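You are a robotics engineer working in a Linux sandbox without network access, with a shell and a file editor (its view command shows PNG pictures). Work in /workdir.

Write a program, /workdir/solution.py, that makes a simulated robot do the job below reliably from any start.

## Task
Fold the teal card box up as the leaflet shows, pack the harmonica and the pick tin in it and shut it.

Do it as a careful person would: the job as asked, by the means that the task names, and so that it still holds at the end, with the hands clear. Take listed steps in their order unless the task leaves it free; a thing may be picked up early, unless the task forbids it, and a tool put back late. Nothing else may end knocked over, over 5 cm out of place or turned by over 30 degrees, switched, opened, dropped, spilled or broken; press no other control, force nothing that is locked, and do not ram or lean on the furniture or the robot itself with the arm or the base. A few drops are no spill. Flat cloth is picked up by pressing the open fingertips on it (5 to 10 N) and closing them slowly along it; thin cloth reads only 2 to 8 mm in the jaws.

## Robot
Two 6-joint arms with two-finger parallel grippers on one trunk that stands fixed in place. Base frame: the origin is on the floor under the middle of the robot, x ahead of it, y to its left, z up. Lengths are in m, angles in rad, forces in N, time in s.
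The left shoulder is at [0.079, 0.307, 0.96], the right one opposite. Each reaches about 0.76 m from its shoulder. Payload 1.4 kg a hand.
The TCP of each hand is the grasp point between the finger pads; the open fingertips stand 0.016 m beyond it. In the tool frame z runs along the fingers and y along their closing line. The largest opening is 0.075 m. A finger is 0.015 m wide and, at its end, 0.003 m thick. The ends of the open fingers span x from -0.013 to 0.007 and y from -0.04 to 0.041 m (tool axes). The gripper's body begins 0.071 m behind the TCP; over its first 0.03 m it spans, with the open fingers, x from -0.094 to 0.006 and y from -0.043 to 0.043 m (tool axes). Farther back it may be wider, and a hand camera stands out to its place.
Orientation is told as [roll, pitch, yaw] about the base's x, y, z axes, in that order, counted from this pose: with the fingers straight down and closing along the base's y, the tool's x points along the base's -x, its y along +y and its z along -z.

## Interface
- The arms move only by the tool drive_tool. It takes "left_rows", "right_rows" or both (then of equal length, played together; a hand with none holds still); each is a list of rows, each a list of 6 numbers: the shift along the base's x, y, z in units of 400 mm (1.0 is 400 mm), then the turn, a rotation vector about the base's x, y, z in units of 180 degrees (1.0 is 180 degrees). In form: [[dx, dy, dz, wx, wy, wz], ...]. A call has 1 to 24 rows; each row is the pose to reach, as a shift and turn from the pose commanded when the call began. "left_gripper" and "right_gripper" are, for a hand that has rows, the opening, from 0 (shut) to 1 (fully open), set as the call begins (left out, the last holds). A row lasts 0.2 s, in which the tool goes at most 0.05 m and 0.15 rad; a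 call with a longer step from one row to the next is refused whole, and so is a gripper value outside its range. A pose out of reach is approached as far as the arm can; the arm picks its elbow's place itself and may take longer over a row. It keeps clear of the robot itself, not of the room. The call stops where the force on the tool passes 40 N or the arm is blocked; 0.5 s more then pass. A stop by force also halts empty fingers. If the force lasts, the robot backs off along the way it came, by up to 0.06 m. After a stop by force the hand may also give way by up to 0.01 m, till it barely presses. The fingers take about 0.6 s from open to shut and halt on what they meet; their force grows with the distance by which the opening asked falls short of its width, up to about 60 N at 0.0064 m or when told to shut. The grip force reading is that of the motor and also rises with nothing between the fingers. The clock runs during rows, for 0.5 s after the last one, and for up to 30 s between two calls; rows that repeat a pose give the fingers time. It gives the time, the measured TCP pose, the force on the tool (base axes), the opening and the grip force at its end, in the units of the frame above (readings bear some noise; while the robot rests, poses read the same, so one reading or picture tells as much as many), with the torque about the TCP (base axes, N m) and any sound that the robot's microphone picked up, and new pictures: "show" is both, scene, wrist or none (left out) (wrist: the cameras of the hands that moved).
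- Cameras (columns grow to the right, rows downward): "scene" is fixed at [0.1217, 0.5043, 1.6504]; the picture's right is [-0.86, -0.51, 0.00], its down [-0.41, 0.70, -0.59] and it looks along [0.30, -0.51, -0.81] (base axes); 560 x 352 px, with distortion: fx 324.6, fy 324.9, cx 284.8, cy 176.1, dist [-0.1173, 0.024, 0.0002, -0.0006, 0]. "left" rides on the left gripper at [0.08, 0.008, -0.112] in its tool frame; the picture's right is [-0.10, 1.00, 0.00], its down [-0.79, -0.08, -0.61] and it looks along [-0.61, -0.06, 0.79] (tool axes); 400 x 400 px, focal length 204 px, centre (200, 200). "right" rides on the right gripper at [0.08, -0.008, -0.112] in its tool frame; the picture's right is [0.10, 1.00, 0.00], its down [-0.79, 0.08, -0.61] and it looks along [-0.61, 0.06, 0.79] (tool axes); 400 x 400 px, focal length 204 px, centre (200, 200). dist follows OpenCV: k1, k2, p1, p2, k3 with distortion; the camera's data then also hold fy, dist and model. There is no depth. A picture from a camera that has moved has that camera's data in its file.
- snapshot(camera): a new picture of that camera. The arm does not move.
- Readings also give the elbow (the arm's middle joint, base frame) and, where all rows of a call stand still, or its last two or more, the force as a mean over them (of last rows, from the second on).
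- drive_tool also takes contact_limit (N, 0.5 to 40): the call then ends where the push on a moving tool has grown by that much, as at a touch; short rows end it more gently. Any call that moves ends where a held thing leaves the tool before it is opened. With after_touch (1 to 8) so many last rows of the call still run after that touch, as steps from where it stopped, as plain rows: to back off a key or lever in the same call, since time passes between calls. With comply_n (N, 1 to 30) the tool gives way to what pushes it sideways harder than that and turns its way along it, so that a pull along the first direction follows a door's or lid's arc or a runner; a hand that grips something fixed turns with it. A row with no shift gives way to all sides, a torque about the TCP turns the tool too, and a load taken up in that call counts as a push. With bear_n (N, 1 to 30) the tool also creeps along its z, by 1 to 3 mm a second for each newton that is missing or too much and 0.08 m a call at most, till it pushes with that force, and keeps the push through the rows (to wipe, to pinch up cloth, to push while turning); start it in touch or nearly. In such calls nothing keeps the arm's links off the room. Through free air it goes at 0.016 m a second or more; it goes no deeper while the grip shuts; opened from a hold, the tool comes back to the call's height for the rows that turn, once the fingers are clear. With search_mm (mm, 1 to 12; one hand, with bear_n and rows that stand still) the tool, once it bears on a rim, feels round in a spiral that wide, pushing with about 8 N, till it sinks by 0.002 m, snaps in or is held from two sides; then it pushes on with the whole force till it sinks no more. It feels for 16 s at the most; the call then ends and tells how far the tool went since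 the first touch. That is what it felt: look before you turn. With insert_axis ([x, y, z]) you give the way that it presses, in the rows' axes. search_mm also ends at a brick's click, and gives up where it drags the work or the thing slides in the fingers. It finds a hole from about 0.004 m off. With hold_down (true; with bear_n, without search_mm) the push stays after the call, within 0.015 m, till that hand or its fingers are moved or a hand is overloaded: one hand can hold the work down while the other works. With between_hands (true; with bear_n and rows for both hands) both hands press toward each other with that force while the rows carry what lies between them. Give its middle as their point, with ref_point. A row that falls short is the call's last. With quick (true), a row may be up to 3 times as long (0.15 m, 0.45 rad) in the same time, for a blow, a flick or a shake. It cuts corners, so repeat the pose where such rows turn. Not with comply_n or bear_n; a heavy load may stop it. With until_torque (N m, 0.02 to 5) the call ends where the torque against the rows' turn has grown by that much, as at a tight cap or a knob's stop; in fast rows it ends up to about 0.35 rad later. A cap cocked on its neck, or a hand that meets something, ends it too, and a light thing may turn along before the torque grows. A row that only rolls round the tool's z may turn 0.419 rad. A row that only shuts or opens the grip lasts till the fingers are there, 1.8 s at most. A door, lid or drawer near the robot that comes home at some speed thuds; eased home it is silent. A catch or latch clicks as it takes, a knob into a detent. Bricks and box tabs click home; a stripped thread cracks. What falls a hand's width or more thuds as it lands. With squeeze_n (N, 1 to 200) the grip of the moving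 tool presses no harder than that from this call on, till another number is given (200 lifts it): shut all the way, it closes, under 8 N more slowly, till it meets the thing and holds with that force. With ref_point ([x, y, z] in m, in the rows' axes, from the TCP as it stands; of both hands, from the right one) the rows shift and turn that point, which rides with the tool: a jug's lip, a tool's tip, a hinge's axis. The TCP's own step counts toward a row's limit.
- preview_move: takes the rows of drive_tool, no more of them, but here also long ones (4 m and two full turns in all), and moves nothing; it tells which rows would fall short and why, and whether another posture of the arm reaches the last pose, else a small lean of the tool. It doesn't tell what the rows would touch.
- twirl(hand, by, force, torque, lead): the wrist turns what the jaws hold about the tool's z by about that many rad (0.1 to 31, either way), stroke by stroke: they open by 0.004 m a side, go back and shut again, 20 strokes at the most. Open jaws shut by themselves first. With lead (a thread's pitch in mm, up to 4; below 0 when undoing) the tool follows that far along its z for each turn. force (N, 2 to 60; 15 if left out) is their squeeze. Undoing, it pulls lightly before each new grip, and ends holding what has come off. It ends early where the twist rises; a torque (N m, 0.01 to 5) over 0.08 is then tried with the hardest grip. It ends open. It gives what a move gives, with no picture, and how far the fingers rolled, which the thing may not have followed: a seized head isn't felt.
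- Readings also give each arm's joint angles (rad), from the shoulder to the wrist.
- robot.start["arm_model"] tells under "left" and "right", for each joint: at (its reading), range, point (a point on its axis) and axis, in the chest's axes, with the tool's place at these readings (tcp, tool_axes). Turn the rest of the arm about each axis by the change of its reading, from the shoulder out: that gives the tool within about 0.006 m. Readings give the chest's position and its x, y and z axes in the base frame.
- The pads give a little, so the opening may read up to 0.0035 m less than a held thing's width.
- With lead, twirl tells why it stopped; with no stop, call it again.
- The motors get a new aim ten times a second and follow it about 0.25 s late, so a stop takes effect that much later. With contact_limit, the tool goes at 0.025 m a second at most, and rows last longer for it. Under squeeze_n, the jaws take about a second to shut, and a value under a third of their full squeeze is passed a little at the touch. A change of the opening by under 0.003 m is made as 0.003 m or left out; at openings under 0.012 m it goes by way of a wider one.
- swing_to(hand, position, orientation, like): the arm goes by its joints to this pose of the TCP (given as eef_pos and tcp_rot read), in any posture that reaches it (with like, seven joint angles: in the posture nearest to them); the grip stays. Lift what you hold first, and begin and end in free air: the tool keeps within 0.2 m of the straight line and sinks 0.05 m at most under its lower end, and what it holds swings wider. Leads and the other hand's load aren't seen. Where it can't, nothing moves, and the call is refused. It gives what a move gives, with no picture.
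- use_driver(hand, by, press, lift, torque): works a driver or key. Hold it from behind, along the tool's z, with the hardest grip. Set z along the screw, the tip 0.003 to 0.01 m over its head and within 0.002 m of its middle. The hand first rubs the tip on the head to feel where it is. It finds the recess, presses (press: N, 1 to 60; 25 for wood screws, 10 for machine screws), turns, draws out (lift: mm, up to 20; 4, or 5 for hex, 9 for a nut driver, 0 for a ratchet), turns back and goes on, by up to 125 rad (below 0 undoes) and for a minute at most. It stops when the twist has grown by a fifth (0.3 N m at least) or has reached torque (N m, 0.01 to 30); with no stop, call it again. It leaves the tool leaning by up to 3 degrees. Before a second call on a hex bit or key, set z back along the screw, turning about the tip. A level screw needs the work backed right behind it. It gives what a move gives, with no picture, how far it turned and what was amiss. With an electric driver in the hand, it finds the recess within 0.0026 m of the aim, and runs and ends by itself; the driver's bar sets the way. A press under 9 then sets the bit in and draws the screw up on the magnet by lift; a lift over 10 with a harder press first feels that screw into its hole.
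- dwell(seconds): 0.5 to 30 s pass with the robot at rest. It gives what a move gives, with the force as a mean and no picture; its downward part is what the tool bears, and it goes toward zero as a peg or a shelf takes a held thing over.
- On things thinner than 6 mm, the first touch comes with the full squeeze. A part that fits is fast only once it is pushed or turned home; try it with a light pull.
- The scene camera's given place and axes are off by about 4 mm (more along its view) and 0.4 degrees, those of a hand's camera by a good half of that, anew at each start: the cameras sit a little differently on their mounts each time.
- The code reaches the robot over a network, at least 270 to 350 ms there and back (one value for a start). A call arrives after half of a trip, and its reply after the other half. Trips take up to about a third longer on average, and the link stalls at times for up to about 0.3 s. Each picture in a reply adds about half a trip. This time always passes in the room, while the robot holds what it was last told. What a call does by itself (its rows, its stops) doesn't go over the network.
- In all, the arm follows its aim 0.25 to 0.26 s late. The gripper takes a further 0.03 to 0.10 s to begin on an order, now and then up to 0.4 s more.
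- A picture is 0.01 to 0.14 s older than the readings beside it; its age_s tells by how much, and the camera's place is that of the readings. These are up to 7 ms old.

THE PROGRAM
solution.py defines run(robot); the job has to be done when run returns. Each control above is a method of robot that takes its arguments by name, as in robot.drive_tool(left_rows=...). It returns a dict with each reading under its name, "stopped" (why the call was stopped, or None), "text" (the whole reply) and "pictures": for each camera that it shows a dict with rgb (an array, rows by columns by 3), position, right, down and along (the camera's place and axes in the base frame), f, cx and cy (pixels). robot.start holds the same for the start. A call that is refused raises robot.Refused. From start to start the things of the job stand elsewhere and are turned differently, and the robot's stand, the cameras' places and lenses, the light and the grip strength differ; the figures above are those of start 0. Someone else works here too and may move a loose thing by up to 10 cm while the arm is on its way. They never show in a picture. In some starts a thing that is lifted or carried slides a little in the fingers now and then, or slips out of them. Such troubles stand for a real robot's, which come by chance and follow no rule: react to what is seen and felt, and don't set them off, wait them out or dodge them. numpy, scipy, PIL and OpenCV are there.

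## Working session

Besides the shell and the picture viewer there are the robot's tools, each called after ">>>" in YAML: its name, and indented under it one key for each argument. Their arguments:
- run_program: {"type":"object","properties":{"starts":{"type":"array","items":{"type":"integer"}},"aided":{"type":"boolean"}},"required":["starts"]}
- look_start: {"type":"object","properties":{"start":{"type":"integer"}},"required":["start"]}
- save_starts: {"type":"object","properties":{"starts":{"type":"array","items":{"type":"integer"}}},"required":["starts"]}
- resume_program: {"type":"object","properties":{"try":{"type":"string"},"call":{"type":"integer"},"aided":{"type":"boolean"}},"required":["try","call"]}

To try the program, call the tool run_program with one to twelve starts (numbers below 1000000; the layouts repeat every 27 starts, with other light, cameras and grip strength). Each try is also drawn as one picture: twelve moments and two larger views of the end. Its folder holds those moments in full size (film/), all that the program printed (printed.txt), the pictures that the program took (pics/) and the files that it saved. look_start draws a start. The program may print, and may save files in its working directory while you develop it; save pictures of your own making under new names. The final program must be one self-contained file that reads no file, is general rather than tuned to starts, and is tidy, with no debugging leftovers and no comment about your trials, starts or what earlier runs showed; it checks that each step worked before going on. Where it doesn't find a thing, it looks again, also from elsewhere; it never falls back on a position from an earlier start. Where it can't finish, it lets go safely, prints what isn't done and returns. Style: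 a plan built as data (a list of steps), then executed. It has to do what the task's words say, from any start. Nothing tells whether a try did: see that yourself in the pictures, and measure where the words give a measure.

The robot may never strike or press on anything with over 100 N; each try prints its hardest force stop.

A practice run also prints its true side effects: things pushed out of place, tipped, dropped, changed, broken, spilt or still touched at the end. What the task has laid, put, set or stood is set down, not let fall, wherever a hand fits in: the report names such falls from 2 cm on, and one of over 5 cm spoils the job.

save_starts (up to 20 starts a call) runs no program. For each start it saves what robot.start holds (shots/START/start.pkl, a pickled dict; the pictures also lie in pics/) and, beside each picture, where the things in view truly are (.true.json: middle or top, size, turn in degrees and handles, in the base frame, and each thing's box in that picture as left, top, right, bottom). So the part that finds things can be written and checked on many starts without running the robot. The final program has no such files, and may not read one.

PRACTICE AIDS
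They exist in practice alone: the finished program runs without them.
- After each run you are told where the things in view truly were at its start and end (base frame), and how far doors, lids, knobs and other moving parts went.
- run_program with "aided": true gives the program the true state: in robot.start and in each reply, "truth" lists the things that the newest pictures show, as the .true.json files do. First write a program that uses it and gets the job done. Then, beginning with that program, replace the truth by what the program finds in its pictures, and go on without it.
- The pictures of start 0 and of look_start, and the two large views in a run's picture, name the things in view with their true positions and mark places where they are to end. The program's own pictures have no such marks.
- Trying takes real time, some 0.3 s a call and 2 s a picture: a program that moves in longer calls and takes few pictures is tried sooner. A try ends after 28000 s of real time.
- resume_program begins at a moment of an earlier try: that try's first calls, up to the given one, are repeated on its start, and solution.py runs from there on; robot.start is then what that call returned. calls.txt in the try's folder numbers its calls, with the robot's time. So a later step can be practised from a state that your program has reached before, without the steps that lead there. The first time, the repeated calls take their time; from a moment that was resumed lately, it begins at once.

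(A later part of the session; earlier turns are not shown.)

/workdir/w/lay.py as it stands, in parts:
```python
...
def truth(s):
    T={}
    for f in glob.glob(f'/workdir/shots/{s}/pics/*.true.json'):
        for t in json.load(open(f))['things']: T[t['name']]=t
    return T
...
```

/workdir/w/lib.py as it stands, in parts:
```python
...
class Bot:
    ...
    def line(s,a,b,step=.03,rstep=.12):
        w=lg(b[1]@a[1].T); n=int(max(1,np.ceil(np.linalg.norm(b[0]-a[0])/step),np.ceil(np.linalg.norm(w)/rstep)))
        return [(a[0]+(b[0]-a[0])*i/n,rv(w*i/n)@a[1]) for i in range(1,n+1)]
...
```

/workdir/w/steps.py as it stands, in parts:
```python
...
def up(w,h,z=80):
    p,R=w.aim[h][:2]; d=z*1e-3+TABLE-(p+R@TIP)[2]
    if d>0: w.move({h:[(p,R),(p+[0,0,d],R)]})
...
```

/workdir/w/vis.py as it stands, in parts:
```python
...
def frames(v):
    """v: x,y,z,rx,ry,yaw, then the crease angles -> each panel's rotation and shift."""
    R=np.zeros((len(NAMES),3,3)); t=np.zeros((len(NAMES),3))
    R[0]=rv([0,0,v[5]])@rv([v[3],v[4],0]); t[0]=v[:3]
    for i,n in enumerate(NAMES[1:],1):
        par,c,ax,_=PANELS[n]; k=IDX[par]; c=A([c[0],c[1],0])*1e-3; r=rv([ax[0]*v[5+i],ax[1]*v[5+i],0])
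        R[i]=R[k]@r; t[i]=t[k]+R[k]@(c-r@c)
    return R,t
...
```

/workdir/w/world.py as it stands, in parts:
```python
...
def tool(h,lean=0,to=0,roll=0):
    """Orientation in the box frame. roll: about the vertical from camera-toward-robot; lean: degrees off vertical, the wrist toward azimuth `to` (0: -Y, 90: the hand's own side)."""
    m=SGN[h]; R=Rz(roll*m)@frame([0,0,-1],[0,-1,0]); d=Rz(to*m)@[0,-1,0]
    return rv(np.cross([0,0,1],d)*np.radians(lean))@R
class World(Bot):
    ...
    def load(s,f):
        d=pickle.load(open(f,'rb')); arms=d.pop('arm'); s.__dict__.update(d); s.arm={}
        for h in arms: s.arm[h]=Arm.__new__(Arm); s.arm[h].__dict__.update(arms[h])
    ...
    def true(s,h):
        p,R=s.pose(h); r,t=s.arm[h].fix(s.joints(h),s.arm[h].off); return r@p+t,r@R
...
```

```bash
cd /workdir; for r in 037 038 039; do w/L $r | cut -c1-150 | sed 's/rfe=[0-9]* //; s/lfe=[0-9]* //; s/rbe=[0-9]* //; s/lbe=[0-9]* //' | head -40; done; python3 - <<'E'
import pickle
s=pickle.load(open('/workdir/shots/3/start.pkl','rb'))
print(s.keys()); print(s['arm_model']['left']['range']); print(s['pictures']['left'].keys(),s['pictures']['scene'].keys())
L=pickle.load(open('/workdir/runs/040_start3/log.pkl','rb'))
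for w,o,c in L:
    if 'click' in o['text'] and w!='snap': print({k:v for k,v in o.items() if k not in('pictures','truth')}); break
E
head -5 runs/040*/calls.txt | cut -c1-200
```

```text
/workdir/runs/037_start3
   T wt=61 iw=14 fw=91 rs=85 ls=83 ([0.425, -0.016, 0.751], -86.0, 0)
     tip [  7. -19.  62.]
  !! hands 19 0 [-141.  -70.  -88.]
#192 r 5,-43,59 e -1,7,9 F 1,-1,3 w53.7 
   T wt=60 iw=14 fw=90 rs=85 ls=84 ([0.431, -0.016, 0.751], -86.0, 0)
     tip [  4. -22.  60.]
== vert done at call 194
  !! hands 16 0 [-139.  -61.  -84.]
#195 r 6,-45,52 e -0,2,9 F 1,-3,3 w50.6 
   T wt=68 iw=16 fw=91 rs=86 ls=85 ([0.431, -0.016, 0.751], -86.0, 0)
     tip [  6. -19.  52.]
  !! hands 16 0 [-136.  -59.  -82.]
#198 r 5,-43,48 e -1,2,14 F -0,-1,4 w46.6 
   T wt=74 iw=16 fw=91 rs=87 ls=87 ([0.43, -0.016, 0.751], -86.0, 0)
     tip [  5. -19.  49.]
  !! hands 16 0 [-134.  -60.  -85.]
#201 r 5,-41,43 e -1,4,17 F -1,0,5 w41.6 
   T wt=81 iw=17 fw=91 rs=88 ls=88 ([0.429, -0.016, 0.751], -86.0, 0)
     tip [  5. -20.  44.]
  !! hands 21 0 [-134.  -62.  -91.]
#204 r 4,-40,36 e -1,6,16 F -0,-0,5 w33.6 
   T wt=95 iw=16 fw=91 rs=90 ls=90 ([0.429, -0.016, 0.751], -86.0, 0)
     tip [  4. -24.  37.]
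  !! hands 27 0 [-134.  -65.  -96.]
#207 r 4,-42,35 e -2,7,20 F -1,1,7 w26.0 
   T wt=98 iw=21 fw=91 rs=91 ls=91 ([0.431, -0.016, 0.751], -86.0, 0)
     tip [  4. -32.  35.]
#210 r 4,-45,34 e -2,6,21 F -0,0,7 w16.8 
   T wt=98 iw=44 fw=90 rs=91 ls=91 ([0.434, -0.015, 0.751], -86.0, 0)
     tip [  5. -41.  34.]
#213 r 5,-49,34 e -1,3,21 F 2,-3,8 w12.9 
   T wt=98 fw=90 iw=58 rs=91 ls=91 ([0.435, -0.016, 0.751], -86.0, 0)
     tip [  4. -49.  34.]
== pinch done at call 215
  !! hands 22 0 [-131.  -63.  -93.]
#216 r 4,-48,30 e -1,5,17 F 1,-1,5 w30.0 
   T wt=92 iw=43 fw=88 rs=91 ls=89 ([0.434, -0.016, 0.751], -86.0, 0)
     tip [  4. -32.  30.]
/workdir/runs/038_start3
  !! hands 13 0 [-135.  -60.  -84.]
#195 r 6,-45,41 e -1,5,16 F 1,-3,5 w49.6 
   T wt=85 iw=18 fw=91 rs=89 ls=89 ([0.431, -0.016, 0.751], -86.0, 0)
     tip [  6. -20.  40.]
  !! hands 20 0 [-135.  -60.  -91.]
#197 r 4,-43,23 e -3,8,17 F 1,-1,5 w44.7 
   T wt=98 iw=28 fw=91 rs=90 ls=90 ([0.429, -0.016, 0.751], -86.0, 0)
     tip [  4. -19.  23.]
#199 r 4,-41,16 e -4,10,17 F -0,-0,4 w37.9 
   T iw=37 wt=98 fw=90 rs=90 ls=90 ([0.427, -0.016, 0.751], -86.0, 0)
     tip [  4. -20.  16.]
#201 r 4,-43,11 e -3,9,14 F 0,1,5 w31.7 
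   T iw=49 fw=90 wt=98 rs=90 ls=90 ([0.427, -0.017, 0.751], -86.0, 0)
     tip [  3. -27.  11.]
#203 r 4,-45,10 e -3,9,12 F -0,1,5 w22.7 
   T iw=63 fw=89 wt=96 rs=90 ls=90 ([0.429, -0.017, 0.751], -86.0, 0)
     tip [  4. -36.  10.]
#205 r 3,-50,10 e -2,5,9 F 1,-3,-1 w10.5  stopped in row 4 (right hand): the held thing left the tool; the commanded pose is now the measured one
    return _move(s,paths,grip,**k)
  File "solution.py", line 353, in move
    return s.rows({h:s.toread(h,v+[v[-1]]*hold) for h,v in out.items()},grip,**k)
           ~~~~~~^^^^^^^^^^^^^^^^^^^^^^^^^^^^^^^^^^^^^^^^^^^^^^^^^^^^^^^^^^^^^^^^
  File "solution.py", line 83, in rows
    s.save(); raise RuntimeError('stopped')
              ^^^^^^^^^^^^^^^^^^^^^^^^^^^^^
RuntimeError: stopped
/workdir/runs/039_start3
   T iw=108 fw=90 wt=70 rs=90 ls=88 ([0.431, -0.015, 0.752], -86.0, 0)
     tip [  5. -47.  11.]
#207 r 4,-52,9 e -0,2,9 F 1,-2,3 w8.5 
   T iw=111 fw=90 wt=70 rs=90 ls=88 ([0.432, -0.015, 0.752], -86.0, 0)
     tip [  4. -49.   9.]
#209 r 4,-53,8 e -3,8,25 F 2,-4,10 w8.5 
   T iw=110 fw=90 wt=70 rs=90 ls=88 ([0.432, -0.015, 0.752], -86.0, 0)
     tip [  4. -49.   8.]
== pinch done at call 210
#211 r 5,-54,0 e -3,7,17 F 0,-2,7 w30.4 
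   T fw=88 iw=89 wt=70 rs=90 ls=88 ([0.425, -0.016, 0.751], -86.0, 0)
     tip [  4. -32.   0.]
#213 r 6,-54,75 e 1,-0,-5 F -1,1,-3 w30.1 
   T iw=84 fw=87 wt=68 ls=88 rs=90 ([0.413, -0.017, 0.818], -86.0, 5)
== front done at call 215
dict_keys(['stopped', 'text', 'time', 'left_eef_pos', 'left_tcp_rot', 'left_wrist_force', 'left_torque', 'left_width', 'left_gripper_force', 'left_joint angles', 'left_elbow', 'right_eef_pos', 'right_tcp_rot', 'right_wrist_force', 'right_torque', 'right_width', 'right_gripper_force', 'right_joint angles', 'right_elbow', 'chest position', 'chest axes', 'pictures', 'arm_model'])
[[-2.58309, 3.01942], [-1.53589, 2.05949], [0.0, 0.0], [0.03491, 3.05433], [-1.53589, 1.53589], [0.03491, 3.10669], [-2.05949, 2.05949]]
dict_keys(['position', 'right', 'down', 'along', 'f', 'cx', 'cy', 'age_s', 'rgb']) dict_keys(['position', 'right', 'down', 'along', 'f', 'cx', 'cy', 'fy', 'dist', 'model', 'age_s', 'rgb'])
{'stopped': None, 'text': "time: 336.5\nleft_eef_pos: [0.3553, 0.0282, 0.8132]\nleft_tcp_rot: [-0.597, -0.022, 0.063]\nleft_wrist_force: [-1.4, 0.7, 9.9]\nleft_mean force: [-1.63, 0.66, 11.0]\nleft_torque: [-0.06, -0.02, 0.0]\nleft_width: 0.0\nleft_gripper_force: 41.4\nleft_joint angles: [0.49, 0.546, 0.0, 1.977, 0.258, 1.084, 0.635]\nleft_elbow: [0.199, 0.226, 1.1861]\nright_eef_pos: [0.3613, -0.0623, 0.7717]\nright_tcp_rot: [0.026, -0.377, 1.641]\nright_wrist_force: [0.3, -1.2, -0.4]\nright_mean force: [0.12, -0.31, -0.14]\nright_torque: [0.03, 0.02, 0.03]\nright_width: 0.0137\nright_gripper_force: 0.1\nright_joint angles: [0.618, 0.604, 0.0, 1.906, 0.452, 1.237, -0.997]\nright_elbow: [0.1991, -0.2021, 1.1769]\nleft joints allow a turn about the tool's z of: [2.793, -1.396]\nchest position: [-0.0001, 0.0001, 0.9601]\nchest axes: [[1.0, 0.0, 0.0001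], [0.0, 1.0, 0.0], [-0.0001, 0.0, 1.0]]\nheard: click, click", 'time': 336.5, 'left_eef_pos': [0.3553, 0.0282, 0.8132], 'left_tcp_rot': [-0.597, -0.022, 0.063], 'left_wrist_force': [-1.4, 0.7, 9.9], 'left_mean force': [-1.63, 0.66, 11.0], 'left_torque': [-0.06, -0.02, 0.0], 'left_width': 0.0, 'left_gripper_force': 41.4, 'left_joint angles': [0.49, 0.546, 0.0, 1.977, 0.258, 1.084, 0.635], 'left_elbow': [0.199, 0.226, 1.1861], 'right_eef_pos': [0.3613, -0.0623, 0.7717], 'right_tcp_rot': [0.026, -0.377, 1.641], 'right_wrist_force': [0.3, -1.2, -0.4], 'right_mean force': [0.12, -0.31, -0.14], 'right_torque': [0.03, 0.02, 0.03], 'right_width': 0.0137, 'right_gripper_force': 0.1, 'right_joint angles': [0.618, 0.604, 0.0, 1.906, 0.452, 1.237, -0.997], 'right_elbow': [0.1991, -0.2021, 1.1769], "left joints allow a turn about the tool's z of": [2.793, -1.396], 'chest position': [-0.0001, 0.0001, 0.9601], 'chest axes': [[1.0, 0.0, 0.0001], [0.0, 1.0, 0.0], [-0.0001, 0.0, 1.0]], 'heard': 'click, click'}
1 1.3 s drive_tool
2 2.7 s swing_to
3 4.5 s swing_to
4 4.9 s snapshot
5 6.5 s swing_to
```

```bash
mkdir -p /workdir/v && cd /workdir/v && cat > p1_arms.py <<'E'
"""Folds the teal card box as its leaflet shows, packs the harmonica and the pick tin, and shuts it.

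The box frame has its origin on the table under the middle of the box's base, X toward its right
side and Y toward its lid. The steps give their ways in that frame, in mm, degrees and N. All else
is in the robot's base frame, in m and rad.
"""
import re
from collections import namedtuple
from functools import partial

import cv2
import numpy as np
from scipy.ndimage import map_coordinates
from scipy.optimize import least_squares
from scipy.spatial.transform import Rotation

TABLE = 0.75
HANDS = ('left', 'right')
SIDE = {'left': -1, 'right': 1}
OTHER = {'left': 'right', 'right': 'left'}


class Hitch(Exception):
    """A step could not be carried through."""


# ---------------------------------------------------------------- geometry

def vec(values):
    return np.array(values, float)


def norm(v):
    return np.linalg.norm(v, axis=-1)


def unit(v):
    v = vec(v)
    return v / (norm(v)[..., None] + 1e-12)


def cos_sin(degrees):
    return np.cos(np.radians(degrees)), np.sin(np.radians(degrees))


def wrap(angle, period=360):
    return (angle + period / 2) % period - period / 2


def turn(rotation_vector):
    return cv2.Rodrigues(vec(rotation_vector))[0]


def turn_of(rot):
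    return Rotation.from_matrix(rot).as_rotvec()


def rot_x(degrees):
    return turn([np.radians(degrees), 0, 0])


def rot_y(degrees):
    return turn([0, np.radians(degrees), 0])


def rot_z(degrees):
    return turn([0, 0, np.radians(degrees)])


def leaning(toward, degrees):
    """The turn that tips the vertical toward a level direction."""
    return turn(unit([-toward[1], toward[0], 0]) * np.radians(degrees))


# ---------------------------------------------------------------- arms

JOINTS = [0, 1, 3, 4, 5, 6]
STIFFNESS = vec([80, 75, 75, 10.5, 10.3, 10.3])  # N m per rad
EASY_POSTURE = vec([0, 0.3, 1.6, 1.2, 1.57, 0])
LEAST_ELBOW_BEND = 0.72
MAX_OPENING = 0.075
DOWN = np.diag([-1.0, 1, -1])
TIP = vec([-0.002, 0, 0.016])
NO_FORCE = np.zeros(3)

# `spot`, a point in the tool's axes, is to be at `point` and to push with `force`.
Pose = namedtuple('Pose', 'point rot force spot', defaults=(NO_FORCE, TIP))


def fingertip(opening):
    """The tip of one finger at an opening from 0 to 1, whose sign picks the finger."""
    return TIP + [0, opening * MAX_OPENING / 2, 0]


def about(pose, spot):
    """The same pose, told by another spot of the tool."""
    return pose._replace(point=pose.point + pose.rot @ (spot - pose.spot), spot=spot)


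def between(a, b, share):
    a = about(a, b.spot)
    rot = turn(turn_of(b.rot @ a.rot.T) * share) @ a.rot
    return Pose(a.point + (b.point - a.point) * share, rot, a.force + (b.force - a.force) * share, b.spot)


def rows_needed(a, b, step, turn_step):
    push = norm(b.force - a.force)
    shift = max(norm(about(a, spot).point - about(b, spot).point) for spot in (b.spot, np.zeros(3)))
    angle = norm(turn_of(b.rot @ a.rot.T))
    return max(1, int(np.ceil(max((shift + push * 0.004) / step, (angle + push * 0.02) / turn_step))))


def read_pose(reading, hand):
    rot = Rotation.from_euler('xyz', reading[hand + '_tcp_rot']).as_matrix() @ DOWN
    return Pose(vec(reading[hand + '_eef_pos']), rot, spot=np.zeros(3))


def read_joints(reading, hand):
    return vec(reading[hand + '_joint angles'])[JOINTS]


class Arm:
    """One arm's kinematics, and what calibration has found out about it."""

    def __init__(self, model, chest):
        self.at = vec(model['at'])[JOINTS]
        self.low, self.high = (vec(model['range'])[JOINTS] + [0.03, -0.03]).T
        self.low[2] = LEAST_ELBOW_BEND
        self.pivots = vec(model['point'])[JOINTS] + chest
        self.axes = unit(model['axis'])[JOINTS]
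        self.tcp = vec(model['tcp']) + chest
        self.tool = Rotation.from_matrix(vec(model['tool_axes']).T).as_matrix()
        self.offset = np.zeros(6)  # true joint angles less their readings
        self.mount = np.zeros(3)  # the hand camera's true place less the given one

    def forward(self, joints, spot=np.zeros(3)):
        """The place of a spot of the tool, the tool's axes, and their Jacobian."""
        rot, shift, axes, pivots = np.eye(3), np.zeros(3), [], []
        for axis, pivot, angle in zip(self.axes, self.pivots, joints - self.at):
            axes.append(rot @ axis)
            pivots.append(rot @ pivot + shift)
            local = turn(axis * angle)
            rot, shift = rot @ local, shift + rot @ (pivot - local @ pivot)
        point = rot @ (self.tcp + self.tool @ spot) + shift
        return point, rot @ self.tool, np.r_[np.cross(axes, point - vec(pivots)).T, vec(axes).T]

    def solve(self, pose, joints=EASY_POSTURE):
        """Joint readings for a true pose, and by how much they miss it. The turn gives way first."""
        weight = vec([1, 1, 1, 0.04, 0.04, 0.04])
        for _ in range(80):
            point, rot, jacobian = self.forward(joints + self.offset, pose.spot)
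            error = np.r_[pose.point - point, turn_of(pose.rot @ rot.T)] * weight
            jacobian *= weight[:, None]
            for _ in range(3):
                step = np.linalg.solve(jacobian.T @ jacobian + 1e-5 * np.eye(6), jacobian.T @ error)
                blocked = ((joints <= self.low) & (step < 0)) | ((joints >= self.high) & (step > 0))
                if not blocked.any():
                    break
                jacobian[:, blocked] = 0
            if abs(step).max() < 2e-4:
                break
            joints = np.clip(joints + step * min(1, 0.25 / abs(step).max()), self.low, self.high)
        return joints, norm(error)

    def commands(self, poses, joints):
        """The TCP poses to command for true poses: they lead the soft joints by the force wanted."""
        result = []
        for pose in poses:
            joints, _ = self.solve(pose, np.clip(joints, self.low, self.high))
            lead = self.forward(joints, pose.spot)[2][:3].T @ pose.force / STIFFNESS
            point, rot, _ = self.forward(np.clip(joints + lead, self.low, self.high))
            result.append(Pose(point, rot, spot=np.zeros(3)))
        return result

    def correction(self, joints, offset):
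        """The turn and shift from where the hand is read to where it is."""
        (point, rot, _), (true_point, true_rot, _) = self.forward(joints), self.forward(joints + offset)
        change = true_rot @ rot.T
        return change, true_point - change @ point


class Hands:
    """Moves both hands along ways given by true poses."""

    def __init__(self, robot):
        self.robot, self.reading = robot, robot.start
        chest = vec(robot.start['chest position'])
        self.arm = {hand: Arm(robot.start['arm_model'][hand], chest) for hand in HANDS}
        self.command = {hand: read_pose(self.reading, hand) for hand in HANDS}
        self.aim = dict(self.command)
        self.adrift = set(HANDS)  # hands whose commanded pose is not known exactly
        self.clicks = 0

    def call(self, control, **arguments):
        self.reading = {**self.reading, **getattr(self.robot, control)(**arguments)}
        self.clicks += sum(line.count('click') for line in self.reading['text'].split('\n') if 'heard' in line)
        return self.reading

    def width(self, hand):
        return self.reading[hand + '_width']

    def true_pose(self, hand, spot=TIP):
        arm, pose = self.arm[hand], read_pose(self.reading, hand)
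        change, shift = arm.correction(read_joints(self.reading, hand), arm.offset)
        return about(pose._replace(point=change @ pose.point + shift, rot=change @ pose.rot), spot)

    def swing(self, hand, pose):
        """Goes to a pose through free air; tells whether the robot would."""
        command, = self.arm[hand].commands([pose], EASY_POSTURE)
        angles = Rotation.from_matrix(command.rot @ DOWN).as_euler('xyz')
        try:
            self.call('swing_to', hand=hand, position=command.point.tolist(), orientation=angles.tolist())
        except self.robot.Refused:
            return False
        self.command[hand], self.aim[hand] = command, pose
        self.adrift.discard(hand)
        if self.reading['stopped']:
            self.lose_track()
        return not self.reading['stopped']

    def lose_track(self):
        self.command = {hand: read_pose(self.reading, hand) for hand in HANDS}

    def move(self, ways, grips=None, step=0.03, hold=0, carrying=False):
        """Takes each hand straight from pose to pose of its way, the hands keeping pace."""
        rows = {hand: [] for hand in ways}
        for index in range(max(map(len, ways.values()))):
            goals = {hand: way[min(index, len(way) - 1)] for hand, way in ways.items()}
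            count = max(rows_needed(self.aim[hand], goal, step, 0.135) for hand, goal in goals.items())
            for hand, goal in goals.items():
                rows[hand] += [between(self.aim[hand], goal, (k + 1) / count) for k in range(count)]
            self.aim.update(goals)
        rows = {hand: poses + poses[-1:] * hold for hand, poses in rows.items()}
        rest = self.drive(rows, grips or {})
        if rest and not carrying:
            rest = self.drive({hand: rows.get(hand, [self.aim[hand]] * rest)[-rest:] for hand in HANDS}, grips or {})
        if rest:
            self.aim = {hand: self.true_pose(hand) for hand in HANDS}
            raise Hitch(self.reading['stopped'])

    def drive(self, rows, grips):
        """Sends rows of true poses; returns how many of them a stop has left undone."""
        commands = {hand: self.arm[hand].commands(poses, read_joints(self.reading, hand))
                    for hand, poses in rows.items()}
        total = len(next(iter(rows.values())))
        queue, last = [], dict(self.command)
        for index in range(total):
            count = max(rows_needed(last[hand], commands[hand][index], 0.049, 0.148) for hand in rows)
            for k in range(count):
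                queue.append((index, {hand: between(last[hand], commands[hand][index], (k + 1) / count)
                                      for hand in rows}))
            last = queue[-1][1]
        for first in range(0, len(queue), 23):
            batch = queue[first:first + 23]
            arguments = {hand + '_gripper': float(opening) for hand, opening in grips.items()}
            for hand in rows:
                start = self.command[hand]
                arguments[hand + '_rows'] = [
                    np.r_[(row[hand].point - start.point) / 0.4, turn_of(row[hand].rot @ start.rot.T) / np.pi].tolist()
                    for _, row in batch]
            reply = self.call('drive_tool', **arguments)
            self.command.update(batch[-1][1])
            if reply['stopped']:
                self.lose_track()
                row = re.search(r'stopped in row (\d+)', reply['text'])
                return total - batch[min(int(row[1]), len(batch)) - 1 if row else 0][0]
            for hand in rows:
                if hand + ' hand out of reach' in reply['text']:
                    self.command[hand] = read_pose(reply, hand)
                    self.adrift.add(hand)
        return 0

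    def grip(self, grips, hold=3):
        self.move({hand: [self.aim[hand]] for hand in grips}, grips, hold=hold)

    def press_on(self, hand, pose, direction, most=10):
        """Pushes harder or softer along a direction until the hand's spot is level with the pose."""
        for _ in range(4):
            short = (pose.point - self.true_pose(hand, pose.spot).point) @ direction
            if short < 0.0012:
                break
            along = direction @ self.arm[hand].forward(read_joints(self.reading, hand), pose.spot)[2][:3]
            force = self.aim[hand].force + direction * 0.9 * short / (along @ (along / STIFFNESS))
            self.move({hand: [pose._replace(force=force * min(1, most / norm(force)))]}, hold=1)

    def risen(self, hand, height=0.08):
        """The way that eases a hand's push and takes it straight up."""
        pose = about(self.aim[hand], TIP)._replace(force=NO_FORCE)
        return [pose, pose._replace(point=np.r_[pose.point[:2], max(pose.point[2], TABLE + height)])]
E
cat > p2_card.py <<'E'


# ---------------------------------------------------------------- the card box

THICKNESS = 0.0016
Panel = namedtuple('Panel', 'parent crease axis outline')


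def mirrored(outline):
    return [(-x, y) for x, y in outline[::-1]]


def across(half):
    return half + mirrored(half)


SIDE_WALL = [(86.5, -53.3), (134, -53.3), (134, 53.3), (86.5, 53.3)]
FRONT_EAR = [(89, -53.3), (89, -111.6), (122.3, -111.6), (132.2, -92), (132.2, -53.3)]
BACK_EAR = [(89, 53.3), (131.8, 53.3), (131.8, 87.4), (122.1, 106.5), (89, 106.5)]
WING = [(82, 108), (90, 110), (99.5, 117.9), (109.4, 130.7), (120.8, 151.8), (120.8, 184.2), (82, 200.2)]
PANELS = {
    'base': Panel(None, (0, 0), (1, 0), across([(86.5, -56.5), (86.5, 56.7)])),
    'right side': Panel('base', (86.5, 0), (0, -1), SIDE_WALL),
    'left side': Panel('base', (-86.5, 0), (0, 1), mirrored(SIDE_WALL)),
    'right front ear': Panel('right side', (110, -53.3), (-1, 0), FRONT_EAR),
    'left front ear': Panel('left side', (-110, -53.3), (-1, 0), mirrored(FRONT_EAR)),
    'right back ear': Panel('right side', (110, 53.3), (1, 0), BACK_EAR),
    'left back ear': Panel('left side', (-110, 53.3), (1, 0), mirrored(BACK_EAR)),
    'front wall': Panel('base', (0, -56.5), (-1, 0), across([(87, -103.8), (87, -56.5)])),
    'wall top': Panel('front wall', (0, -103.8), (-1, 0), across([(84.5, -110.5), (84.5, -103.8)])),
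    'inner wall': Panel('wall top', (0, -110.5), (-1, 0), across([(81.5, -155.5), (84.4, -110.5)])),
    'back wall': Panel('base', (0, 56.7), (1, 0), across([(87, 56.7), (87, 103.6)])),
    'lid': Panel('back wall', (0, 103.6), (1, 0), across([(83, 103.6), (83, 206.8)])),
    'lid flap': Panel('lid', (0, 206.8), (1, 0), across([(77.3, 206.8), (65.6, 245.2)])),
    'right lid wing': Panel('lid', (82, 155), (0, -1), WING),
    'left lid wing': Panel('lid', (-82, 155), (0, 1), mirrored(WING)),
}
NAMES = list(PANELS)
BLANK_MIDDLE = vec([0, 0.044, 0])

# The box's state is a vector: x, y, yaw, and then the angle of each panel's crease.
SLOT = {name: 2 + index for index, name in enumerate(NAMES) if index}


def flat_blank(x, y, yaw):
    return np.r_[x, y, yaw, np.zeros(len(SLOT))]


def panel_frames(state):
    """The turn and shift of each panel from its place in the flat blank."""
    rots, shifts = [turn([0, 0, state[2]])], [vec([state[0], state[1], TABLE + THICKNESS / 2])]
    for name in NAMES[1:]:
        panel = PANELS[name]
        parent, crease = NAMES.index(panel.parent), vec([*panel.crease, 0]) / 1000
        local = turn(vec([*panel.axis, 0]) * state[SLOT[name]])
        rots.append(rots[parent] @ local)
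        shifts.append(shifts[parent] + rots[parent] @ (crease - local @ crease))
    return vec(rots), vec(shifts)


def placed(frames, points, owners):
    return np.einsum('nij,nj->ni', frames[0][owners], points) + frames[1][owners]


def sample_edges():
    """Points along all panels' outlines, their outward normals, their panels, and the panels' bounds."""
    points, normals, owners, bounds = [], [], [], []
    for index, name in enumerate(NAMES):
        outline, lines = vec(PANELS[name].outline) / 1000, []
        for a, b in zip(outline, np.roll(outline, -1, 0)):
            normal = unit([b[1] - a[1], a[0] - b[0]])
            lines.append([*normal, normal @ a])
            for x, y in np.linspace(a, b, max(1, int(norm(b - a) / 0.004)) + 2)[1:-1]:
                if name == 'inner wall' and normal[1] < -0.99:
                    y = -0.1574 if 0.032 < abs(x) < 0.064 else -0.1544  # the two tabs
                points.append([x, y, 0])
                normals.append([*normal, 0])
                owners.append(index)
        bounds.append(vec(lines))
    return vec(points), vec(normals), np.array(owners), bounds


EDGE, EDGE_NORMAL, EDGE_OWNER, BOUNDS = sample_edges()


def cast(frames, origin, rays):
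    """The distance along each ray to each panel, infinite where it misses."""
    distances = np.full((len(rays), len(NAMES)), np.inf)
    for index, (rot, shift, bounds) in enumerate(zip(*frames, BOUNDS)):
        start, local = (origin - shift) @ rot, rays @ rot
        length = -start[2] / np.where(abs(local[:, 2]) < 1e-9, 1e-9, local[:, 2])
        inside = ((start[:2] + local[:, :2] * length[:, None]) @ bounds[:, :2].T < bounds[:, 2] + 3e-4).all(1)
        distances[inside & (length > 0), index] = length[inside & (length > 0)]
    return distances
E
python3 - <<'E'
import pickle
L=pickle.load(open('/workdir/runs/040_start3/log.pkl','rb'))
for w,o,c in L:
    if o['stopped'] and w!='snap': print(repr(o['stopped'])); print(o['text'][-300:])
L=pickle.load(open('/workdir/runs/060_start3/log.pkl','rb'))
print(L[-1][1]['stopped'],L[-1][1]['text'][-400:])
E
```

```text
'stopped in row 4 (right hand): the held thing left the tool; the commanded pose is now the measured one'
bow: [0.198, -0.2019, 1.177]
right joints allow a turn about the tool's z of: [3.142, -1.047]
chest position: [-0.0, 0.0001, 0.9601]
chest axes: [[1.0, 0.0, 0.0], [0.0, 1.0, 0.0], [0.0, 0.0, 1.0]]
stopped in row 4 (right hand): the held thing left the tool; the commanded pose is now the measured one
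None : [0.3289, -0.213, 0.9851]
right hand out of reach, approached as far as the arm can: row 3 (row 3: the arm is stretched; short by 0.008 m and 0.0 rad)
left joints allow a turn about the tool's z of: [2.269, -1.745]
right joints allow a turn about the tool's z of: [1.745, -0.175]
chest position: [-0.0002, 0.0001, 0.9601]
chest axes: [[1.0, 0.0, 0.0002], [0.0, 1.0, 0.0001], [-0.0002, -0.0001, 1.0]]
```

```bash
cd /workdir/v && cat > p3_sight.py <<'E'


# ---------------------------------------------------------------- pictures

def cuboid(xs, ys, zs):
    return vec([(x, y, z) for x in xs for y in ys for z in zs]) / 1000


def hand_hulls(width):
    """Convex pieces that cover a gripper, in its tool axes."""
    half = width * 500
    hulls = [cuboid((-90, 6), (-41, 41), (-71, -100)), cuboid((-75, -12), (-31, 31), (-105, -250))]
    for sign in (1, -1):
        cuts = [cuboid((back, 6), (sign * half, sign * (half + thick)), (z,))
                for back, thick, z in ((-10, 3, 16), (-24, 9, -15), (-45, 21, -48), (-85, 23, -71))]
        hulls += [np.r_[a, b] for a, b in zip(cuts, cuts[1:])]
        hulls.append(cuboid((-85, 6), (0, sign * (half + 23)), (-71, -80)))
    return hulls


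CAMERA_HULLS = [cuboid((68, 92), (-20, 20), (-124, -100)),
                np.r_[cuboid((70, 78), (-12, 12), (-118, -110)), cuboid((-14, -12), (-5, 5), (-140, -130))]]
Camera = namedtuple('Camera', 'place axes')


def sample(image, pixels):
    return map_coordinates(image, [pixels[..., 1] - 0.5, pixels[..., 0] - 0.5], order=1, cval=np.nan)


class View:
    """A picture, where it was taken from, and which of its pixels the robot hides."""

    def __init__(self, name, picture, reading):
        self.name, self.picture, self.reading = name, picture, reading
        axes = np.c_[picture['right'], picture['down'], picture['along']]
        self.given = self.camera = Camera(vec(picture['position']), Rotation.from_matrix(axes).as_matrix())
        self.rgb = rgb = picture['rgb'].astype('f4')
        teal = (rgb[..., 1:].mean(-1) - rgb[..., 0]) / (rgb.mean(-1) + 20)
        self.teal = cv2.GaussianBlur(teal, (0, 0), 0.6)
        self.light = cv2.GaussianBlur(np.log(rgb[..., 1:].mean(-1) + 8), (0, 0), 0.6)
        self.hidden = np.maximum(*[self.arm_mask(hand) for hand in HANDS]).astype('f4')

    def arm_mask(self, hand):
        pose, own = read_pose(self.reading, hand), hand == self.name
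        hulls = hand_hulls(self.reading[hand + '_width']) + ([] if own else CAMERA_HULLS)
        hulls = [hull @ pose.rot.T + pose.point for hull in hulls]
        if not own:
            joints = [pose.point + pose.rot @ [-0.044, 0, -0.24], vec(self.reading[hand + '_elbow']),
                      vec([0.07, -0.3 * SIDE[hand], 0.93])]
            link = cuboid(*[(-45, 45)] * 3)
            hulls += [np.r_[a + link, b + link] for a, b in zip(joints, joints[1:])]
        mask = np.zeros(self.teal.shape, 'u1')
        for hull in hulls:
            depth = (hull - self.given.place) @ self.given.axes[:, 2] - 0.01
            front, behind = hull[depth >= 0], hull[depth < 0]
            share = depth[depth >= 0, None] / (depth[depth >= 0, None] - depth[depth < 0])
            cut = front[:, None] + (behind - front[:, None]) * share[..., None]
            if len(front):
                pixels = np.clip(self.project(np.r_[front, cut.reshape(-1, 3)], self.given), -8000, 8000)
                cv2.fillConvexPoly(mask, cv2.convexHull(np.round(pixels).astype(np.int32)), 1)
        margin = 9 if own else 5 if self.name == 'scene' else 19
        return cv2.dilate(mask, np.ones((margin, margin), 'u1'))

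    def project(self, points, camera=None):
        camera, picture = camera or self.camera, self.picture
        local = (points - camera.place) @ camera.axes
        plane = local[..., :2] / np.maximum(local[..., 2:], 1e-3)
        if 'dist' in picture:
            k1, k2, _, _, k3 = picture['dist']
            square = np.minimum((plane ** 2).sum(-1, keepdims=True), 2)
            plane = plane * (1 + k1 * square + k2 * square ** 2 + k3 * square ** 3)
        return plane * [picture['f'], picture.get('fy', picture['f'])] + [picture['cx'], picture['cy']]

    def at(self, image, pixels):
        """An image's values at pixels; NaN outside it and where the robot is in the way."""
        return np.where(sample(self.hidden, pixels) == 0, sample(image, pixels), np.nan)

    def nudged(self, change):
        """The camera shifted by change[:3] and turned by change[3:], a hand's about its fingertips."""
        place, axes = self.camera
        centre, rot = place + axes[:, 2] * self.lever(), turn(change[3:])
        return Camera(centre + rot @ (place - centre) + change[:3], rot @ axes)

    def lever(self):
        return 0 if self.name == 'scene' else 0.14


# ---------------------------------------------------------------- finding the box

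TEAL = 0.2
Edges = namedtuple('Edges', 'points owners pixels normals against_card')


def search(views, state, span, turns):
    """The state with the box shifted and turned to where the views show the most of it as teal."""
    grid, rim = 0.005, 56
    inner = (EDGE - 0.004 * EDGE_NORMAL)[::3]
    points = placed(panel_frames(np.r_[0, 0, 0, state[3:]]), inner, EDGE_OWNER[::3])
    levels = np.round((points[:, 2] - TABLE) / 0.008).astype(int)
    reach = int(span / grid)
    cells = np.mgrid[-reach - rim:reach + rim + 1, -reach - rim:reach + rim + 1].transpose(1, 2, 0)
    maps = {}
    for level in set(levels):
        plane = np.dstack([state[:2] + cells * grid, np.full(cells.shape[:2], TABLE + level * 0.008)])
        maps[level] = sum(np.nan_to_num(np.clip((view.at(view.teal, view.project(plane)) - TEAL) * 12, -1.5, 1))
                          for view in views).astype('f4')
    best, size = (-np.inf, state), 2 * reach + 1
    for yaw in state[2] + np.radians(turns):
        corners = np.round(points @ turn([0, 0, yaw])[:2].T / grid).astype(int) + rim
        score = sum(maps[level][i:i + size, j:j + size] for level, (i, j) in zip(levels, corners))
        if score.max() > best[0]:
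            shift = (vec(np.unravel_index(score.argmax(), score.shape)) - reach) * grid
            best = score.max(), np.r_[state[:2] + shift, yaw, state[3:]]
    return best[1]


def visible_edges(state, view, camera):
    """The edge samples that should show in a view."""
    frames = rots, _ = panel_frames(state)
    outward, face = np.einsum('nij,nj->ni', rots[EDGE_OWNER], EDGE_NORMAL), rots[EDGE_OWNER, :, 2]
    sight = placed(frames, EDGE, EDGE_OWNER) - camera.place
    distance, rays = norm(sight), unit(sight)
    facing = (rays * face).sum(1)
    local = EDGE - np.outer(np.sign(facing), [0, 0, THICKNESS / 2])
    points, tangent = placed(frames, local, EDGE_OWNER), np.cross(face, outward)
    pixels = view.project(points, camera)
    normals = unit((view.project(points + tangent / 1000, camera) - pixels)[:, ::-1] * [1, -1])
    normals *= np.sign(((view.project(points + outward / 1000, camera) - pixels) * normals).sum(1))[:, None]
    inside = (pixels > 3).all(1) & (pixels < vec(view.teal.shape[::-1]) - 3).all(1)
    k = np.flatnonzero(inside & (sample(view.hidden, pixels) == 0) & (abs(facing) > 0.12))
    aside = unit(np.cross(tangent[k], rays[k]))
    aside *= np.sign((aside * outward[k]).sum(1))[:, None] / view.picture['f']
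    within, near, far = [cast(frames, camera.place, rays[k] + aside * pixel) for pixel in (-1, 1.5, 3)]
    beyond = np.minimum(near, far)
    within[np.arange(len(k)), EDGE_OWNER[k]] = beyond[np.arange(len(k)), EDGE_OWNER[k]] = np.inf
    gap = beyond.min(1) - distance[k]
    flush = (abs((rots[beyond.argmin(1), :, 2] * face[k]).sum(1)) > 0.93) & (gap < 0.012)
    keep = (within.min(1) > distance[k] - 0.0015) & ~flush & (gap > -0.012)
    k = k[keep]
    return Edges(local[k], EDGE_OWNER[k], pixels[k], normals[k], np.isfinite(gap[keep]))


def match(view, edges, reach):
    """How far along its normal each edge sample finds an edge in the picture, and how clearly."""
    steps = np.arange(-reach - 1, reach + 1.01, 0.25)
    pixels = edges.pixels[:, None] + edges.normals[:, None] * steps[:, None]
    teal, light = view.at(view.teal, pixels), sample(view.light, pixels)
    border = (teal[:, :-8] - teal[:, 8:]) / 0.3 * (teal[:, :-8] > 0.15)
    shade = abs(light[:, :-8] - light[:, 8:]) / 0.25 * (np.minimum(teal[:, :-8], teal[:, 8:]) > TEAL)
    strength = np.nan_to_num(np.where(edges.against_card[:, None], np.fmax(border, shade), border))
    steps = steps[4:-4]
    best = (strength * np.exp(-0.5 * (steps / (1.2 * reach)) ** 2)).argmax(1)
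    weight = np.clip((strength[np.arange(len(best)), best] - 0.3) / 0.4, 0, 1) * (best > 0) * (best < len(steps) - 1)
    return steps[best], weight


def best_shift(view, edges, reach):
    """The shift in the picture that lays the box's silhouette best on the teal in it."""
    pixels, normals = edges.pixels[~edges.against_card][::2], edges.normals[~edges.against_card][::2]
    teal = cv2.GaussianBlur(np.clip(view.teal / 0.35, 0, 1), (0, 0), 2)
    shifts = np.mgrid[-reach:reach + 1:2, -reach:reach + 1:2].reshape(2, -1).T[:, None]
    score = np.nansum(view.at(teal, pixels + shifts - 5 * normals) - view.at(teal, pixels + shifts + 5 * normals), 1)
    return shifts[(score * (1 - 0.1 * (norm(shifts[:, 0]) / reach) ** 2)).argmax(), 0]


Fit = namedtuple('Fit', 'state cameras information seen found')


def fit(views, state, spread, camera_spread, reaches, slide=0):
    """Fits the box's state and the views' cameras to the edges in the pictures.

    The spreads tell how far each may be off. The result counts, for each panel, the edge samples
    that should show and those that were found in place.
    """
    size = len(state)
    prior = np.r_[state, np.zeros(6 * len(views))]
    stiffness = np.r_[spread, np.tile(np.repeat(camera_spread, 3), len(views))] ** -2.0
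    guess = prior.copy()
    for reach in reaches:
        parts = []
        nearby = [panel_frames(guess[:size] + change) for change in np.r_[np.zeros((1, size)), np.eye(size) * 1e-5]]
        for index, view in enumerate(views):
            first = size + 6 * index
            change = guess[first:first + 6]
            camera = view.nudged(change)
            edges = visible_edges(guess[:size], view, camera)
            shift = best_shift(view, edges, slide) if slide else np.zeros(2)
            offsets, weights = match(view, edges._replace(pixels=edges.pixels + shift), reach)
            points = [placed(frames, edges.points, edges.owners) for frames in nearby]
            moved = ([view.project(p, camera) for p in points[1:]]
                     + [view.project(points[0], view.nudged(change + e)) for e in np.eye(6) * 1e-5])
            jacobian = np.zeros((len(offsets), len(guess)))
            jacobian[:, np.r_[:size, first:first + 6]] = ((vec(moved) - edges.pixels) * edges.normals).sum(2).T / 1e-5
            parts.append((offsets + edges.normals @ shift, weights * np.where(edges.against_card, 0.5, 1),
                          jacobian, edges.owners))
        offsets, weights, jacobian, owners = [np.concatenate(part) for part in zip(*parts)]
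        step = np.zeros(len(guess))
        for scale in np.geomspace(reach + slide, max(0.6, reach / 5), 7):
            robust = weights / (1 + ((offsets - jacobian @ step) / scale) ** 2) / max(1.5, scale) ** 2
            information = jacobian.T @ (jacobian * robust[:, None]) + np.diag(stiffness)
            step = np.linalg.solve(information, jacobian.T @ (robust * offsets) - (guess - prior) * stiffness)
        guess, slide = guess + step, 0
    in_place = (weights > 0) & (abs(offsets - jacobian @ step) < 1.5)
    cameras = [view.nudged(change) for view, change in zip(views, guess[size:].reshape(-1, 6))]
    counts = [np.bincount(chosen, minlength=len(NAMES)) for chosen in (owners, owners[in_place])]
    return Fit(guess[:size], cameras, information, *counts)
E
cat > off.py <<'E'
import pickle,json,glob,sys,time,os
exec(''.join(open(f).read() for f in sorted(glob.glob('/workdir/v/p[1-6]_*.py'))))
np.set_printoptions(precision=3,suppress=True,linewidth=220)
def shot_truth(s):
    T={}
    for f in glob.glob(f'/workdir/shots/{s}/pics/*.true.json'):
        for t in json.load(open(f))['things']: T[t['name']]=t
    return T
def draw(view,state,cam=None,sc=2):
    cam=cam or view.camera; im=cv2.resize(view.picture['rgb'][...,::-1],None,fx=sc,fy=sc,interpolation=cv2.INTER_CUBIC)
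    e=visible_edges(state,view,cam); s,w=match(view,e,3)
    cv2.drawContours(im,[(c*sc).astype(np.int32) for c in cv2.findContours(view.hidden.astype('u1'),cv2.RETR_LIST,cv2.CHAIN_APPROX_SIMPLE)[0]],-1,(255,0,0),1)
    for q,b,g in zip(e.pixels,e.against_card,(w>0)&(abs(s)<1.5)): cv2.circle(im,tuple(int(a) for a in q*sc),1,((255,255,255) if b else (0,255,255)) if g else (0,0,255),-1)
    return im if view.name=='scene' else im[::-1,::-1].copy()
def mont(ims,cols,f='/workdir/v/m.png'):
    H=max(i.shape[0] for i in ims); W=max(i.shape[1] for i in ims)
    ims=[cv2.copyMakeBorder(i,0,H-i.shape[0],0,W-i.shape[1],0) for i in ims]
    while len(ims)%cols: ims.append(ims[0]*0)
    cv2.imwrite(f,np.vstack([np.hstack(ims[i:i+cols]) for i in range(0,len(ims),cols)]))
def label(im,t): cv2.putText(im,str(t),(3,14),0,.5,(0,255,255),1); return im
E
cat > t1.py <<'E'
exec(open('/workdir/v/off.py').read())
for s in range(40):
    st=pickle.load(open(f'/workdir/shots/{s}/start.pkl','rb')); b=shot_truth(s)['teal card box']
    V=[View(n,p,st) for n,p in st['pictures'].items()]
    t=time.time(); r=search(V,flat_blank(.45,0,0),.25,np.arange(0,360,4)); t=time.time()-t
    print(s,np.round((r[:2]-b['centre'][:2])*1e3),round(wrap(np.degrees(r[2])-b['yaw'])),round(t,1))
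E
python3 t1.py
```

```text
0 [1. 4.] -1 0.3
1 [-3. -6.] 154 0.3
2 [12. -1.] -2 0.3
3 [-10.   9.] -2 0.4
4 [12.  5.] -1 0.3
5 [ 17. -39.] -178 0.3
6 [ 8. -2.] -2 0.3
7 [0. 0.] 1 0.4
8 [-9. 11.] -2 0.4
9 [0. 5.] 0 0.3
10 [ 6. -2.] 0 0.4
11 [-5.  3.] 0 0.3
12 [11. -8.] 0 0.3
13 [  8. -13.] 0 0.4
14 [ -3. -10.] -2 0.4
15 [ 12. -15.] 6 0.4
16 [3. 1.] -2 0.3
17 [ 90. -27.] 175 0.3
18 [2. 7.] 1 0.3
19 [-7. -1.] 0 0.3
20 [4. 8.] 4 0.3
21 [-2.  3.] -1 0.3
22 [-9. -4.] 1 0.3
23 [-11.   1.] 0 0.3
24 [3. 5.] -2 0.3
25 [-3.  1.] -2 0.3
26 [ 14. -17.] -2 0.4
27 [ 1. -1.] 3 0.3
28 [ 7. -6.] 2 0.3
29 [-18. -16.] 2 0.4
30 [5. 4.] -2 0.4
31 [ 2. -5.] -1 0.4
32 [-8. -4.] 2 0.3
33 [-2. -2.] -2 0.3
34 [  5. -10.] -3 0.4
35 [-14. -14.] 2 0.3
36 [0. 0.] 0 0.4
37 [-14.  -7.] 0 0.4
38 [ 5. 13.] 0 0.4
39 [101.   2.] -180 0.3
```

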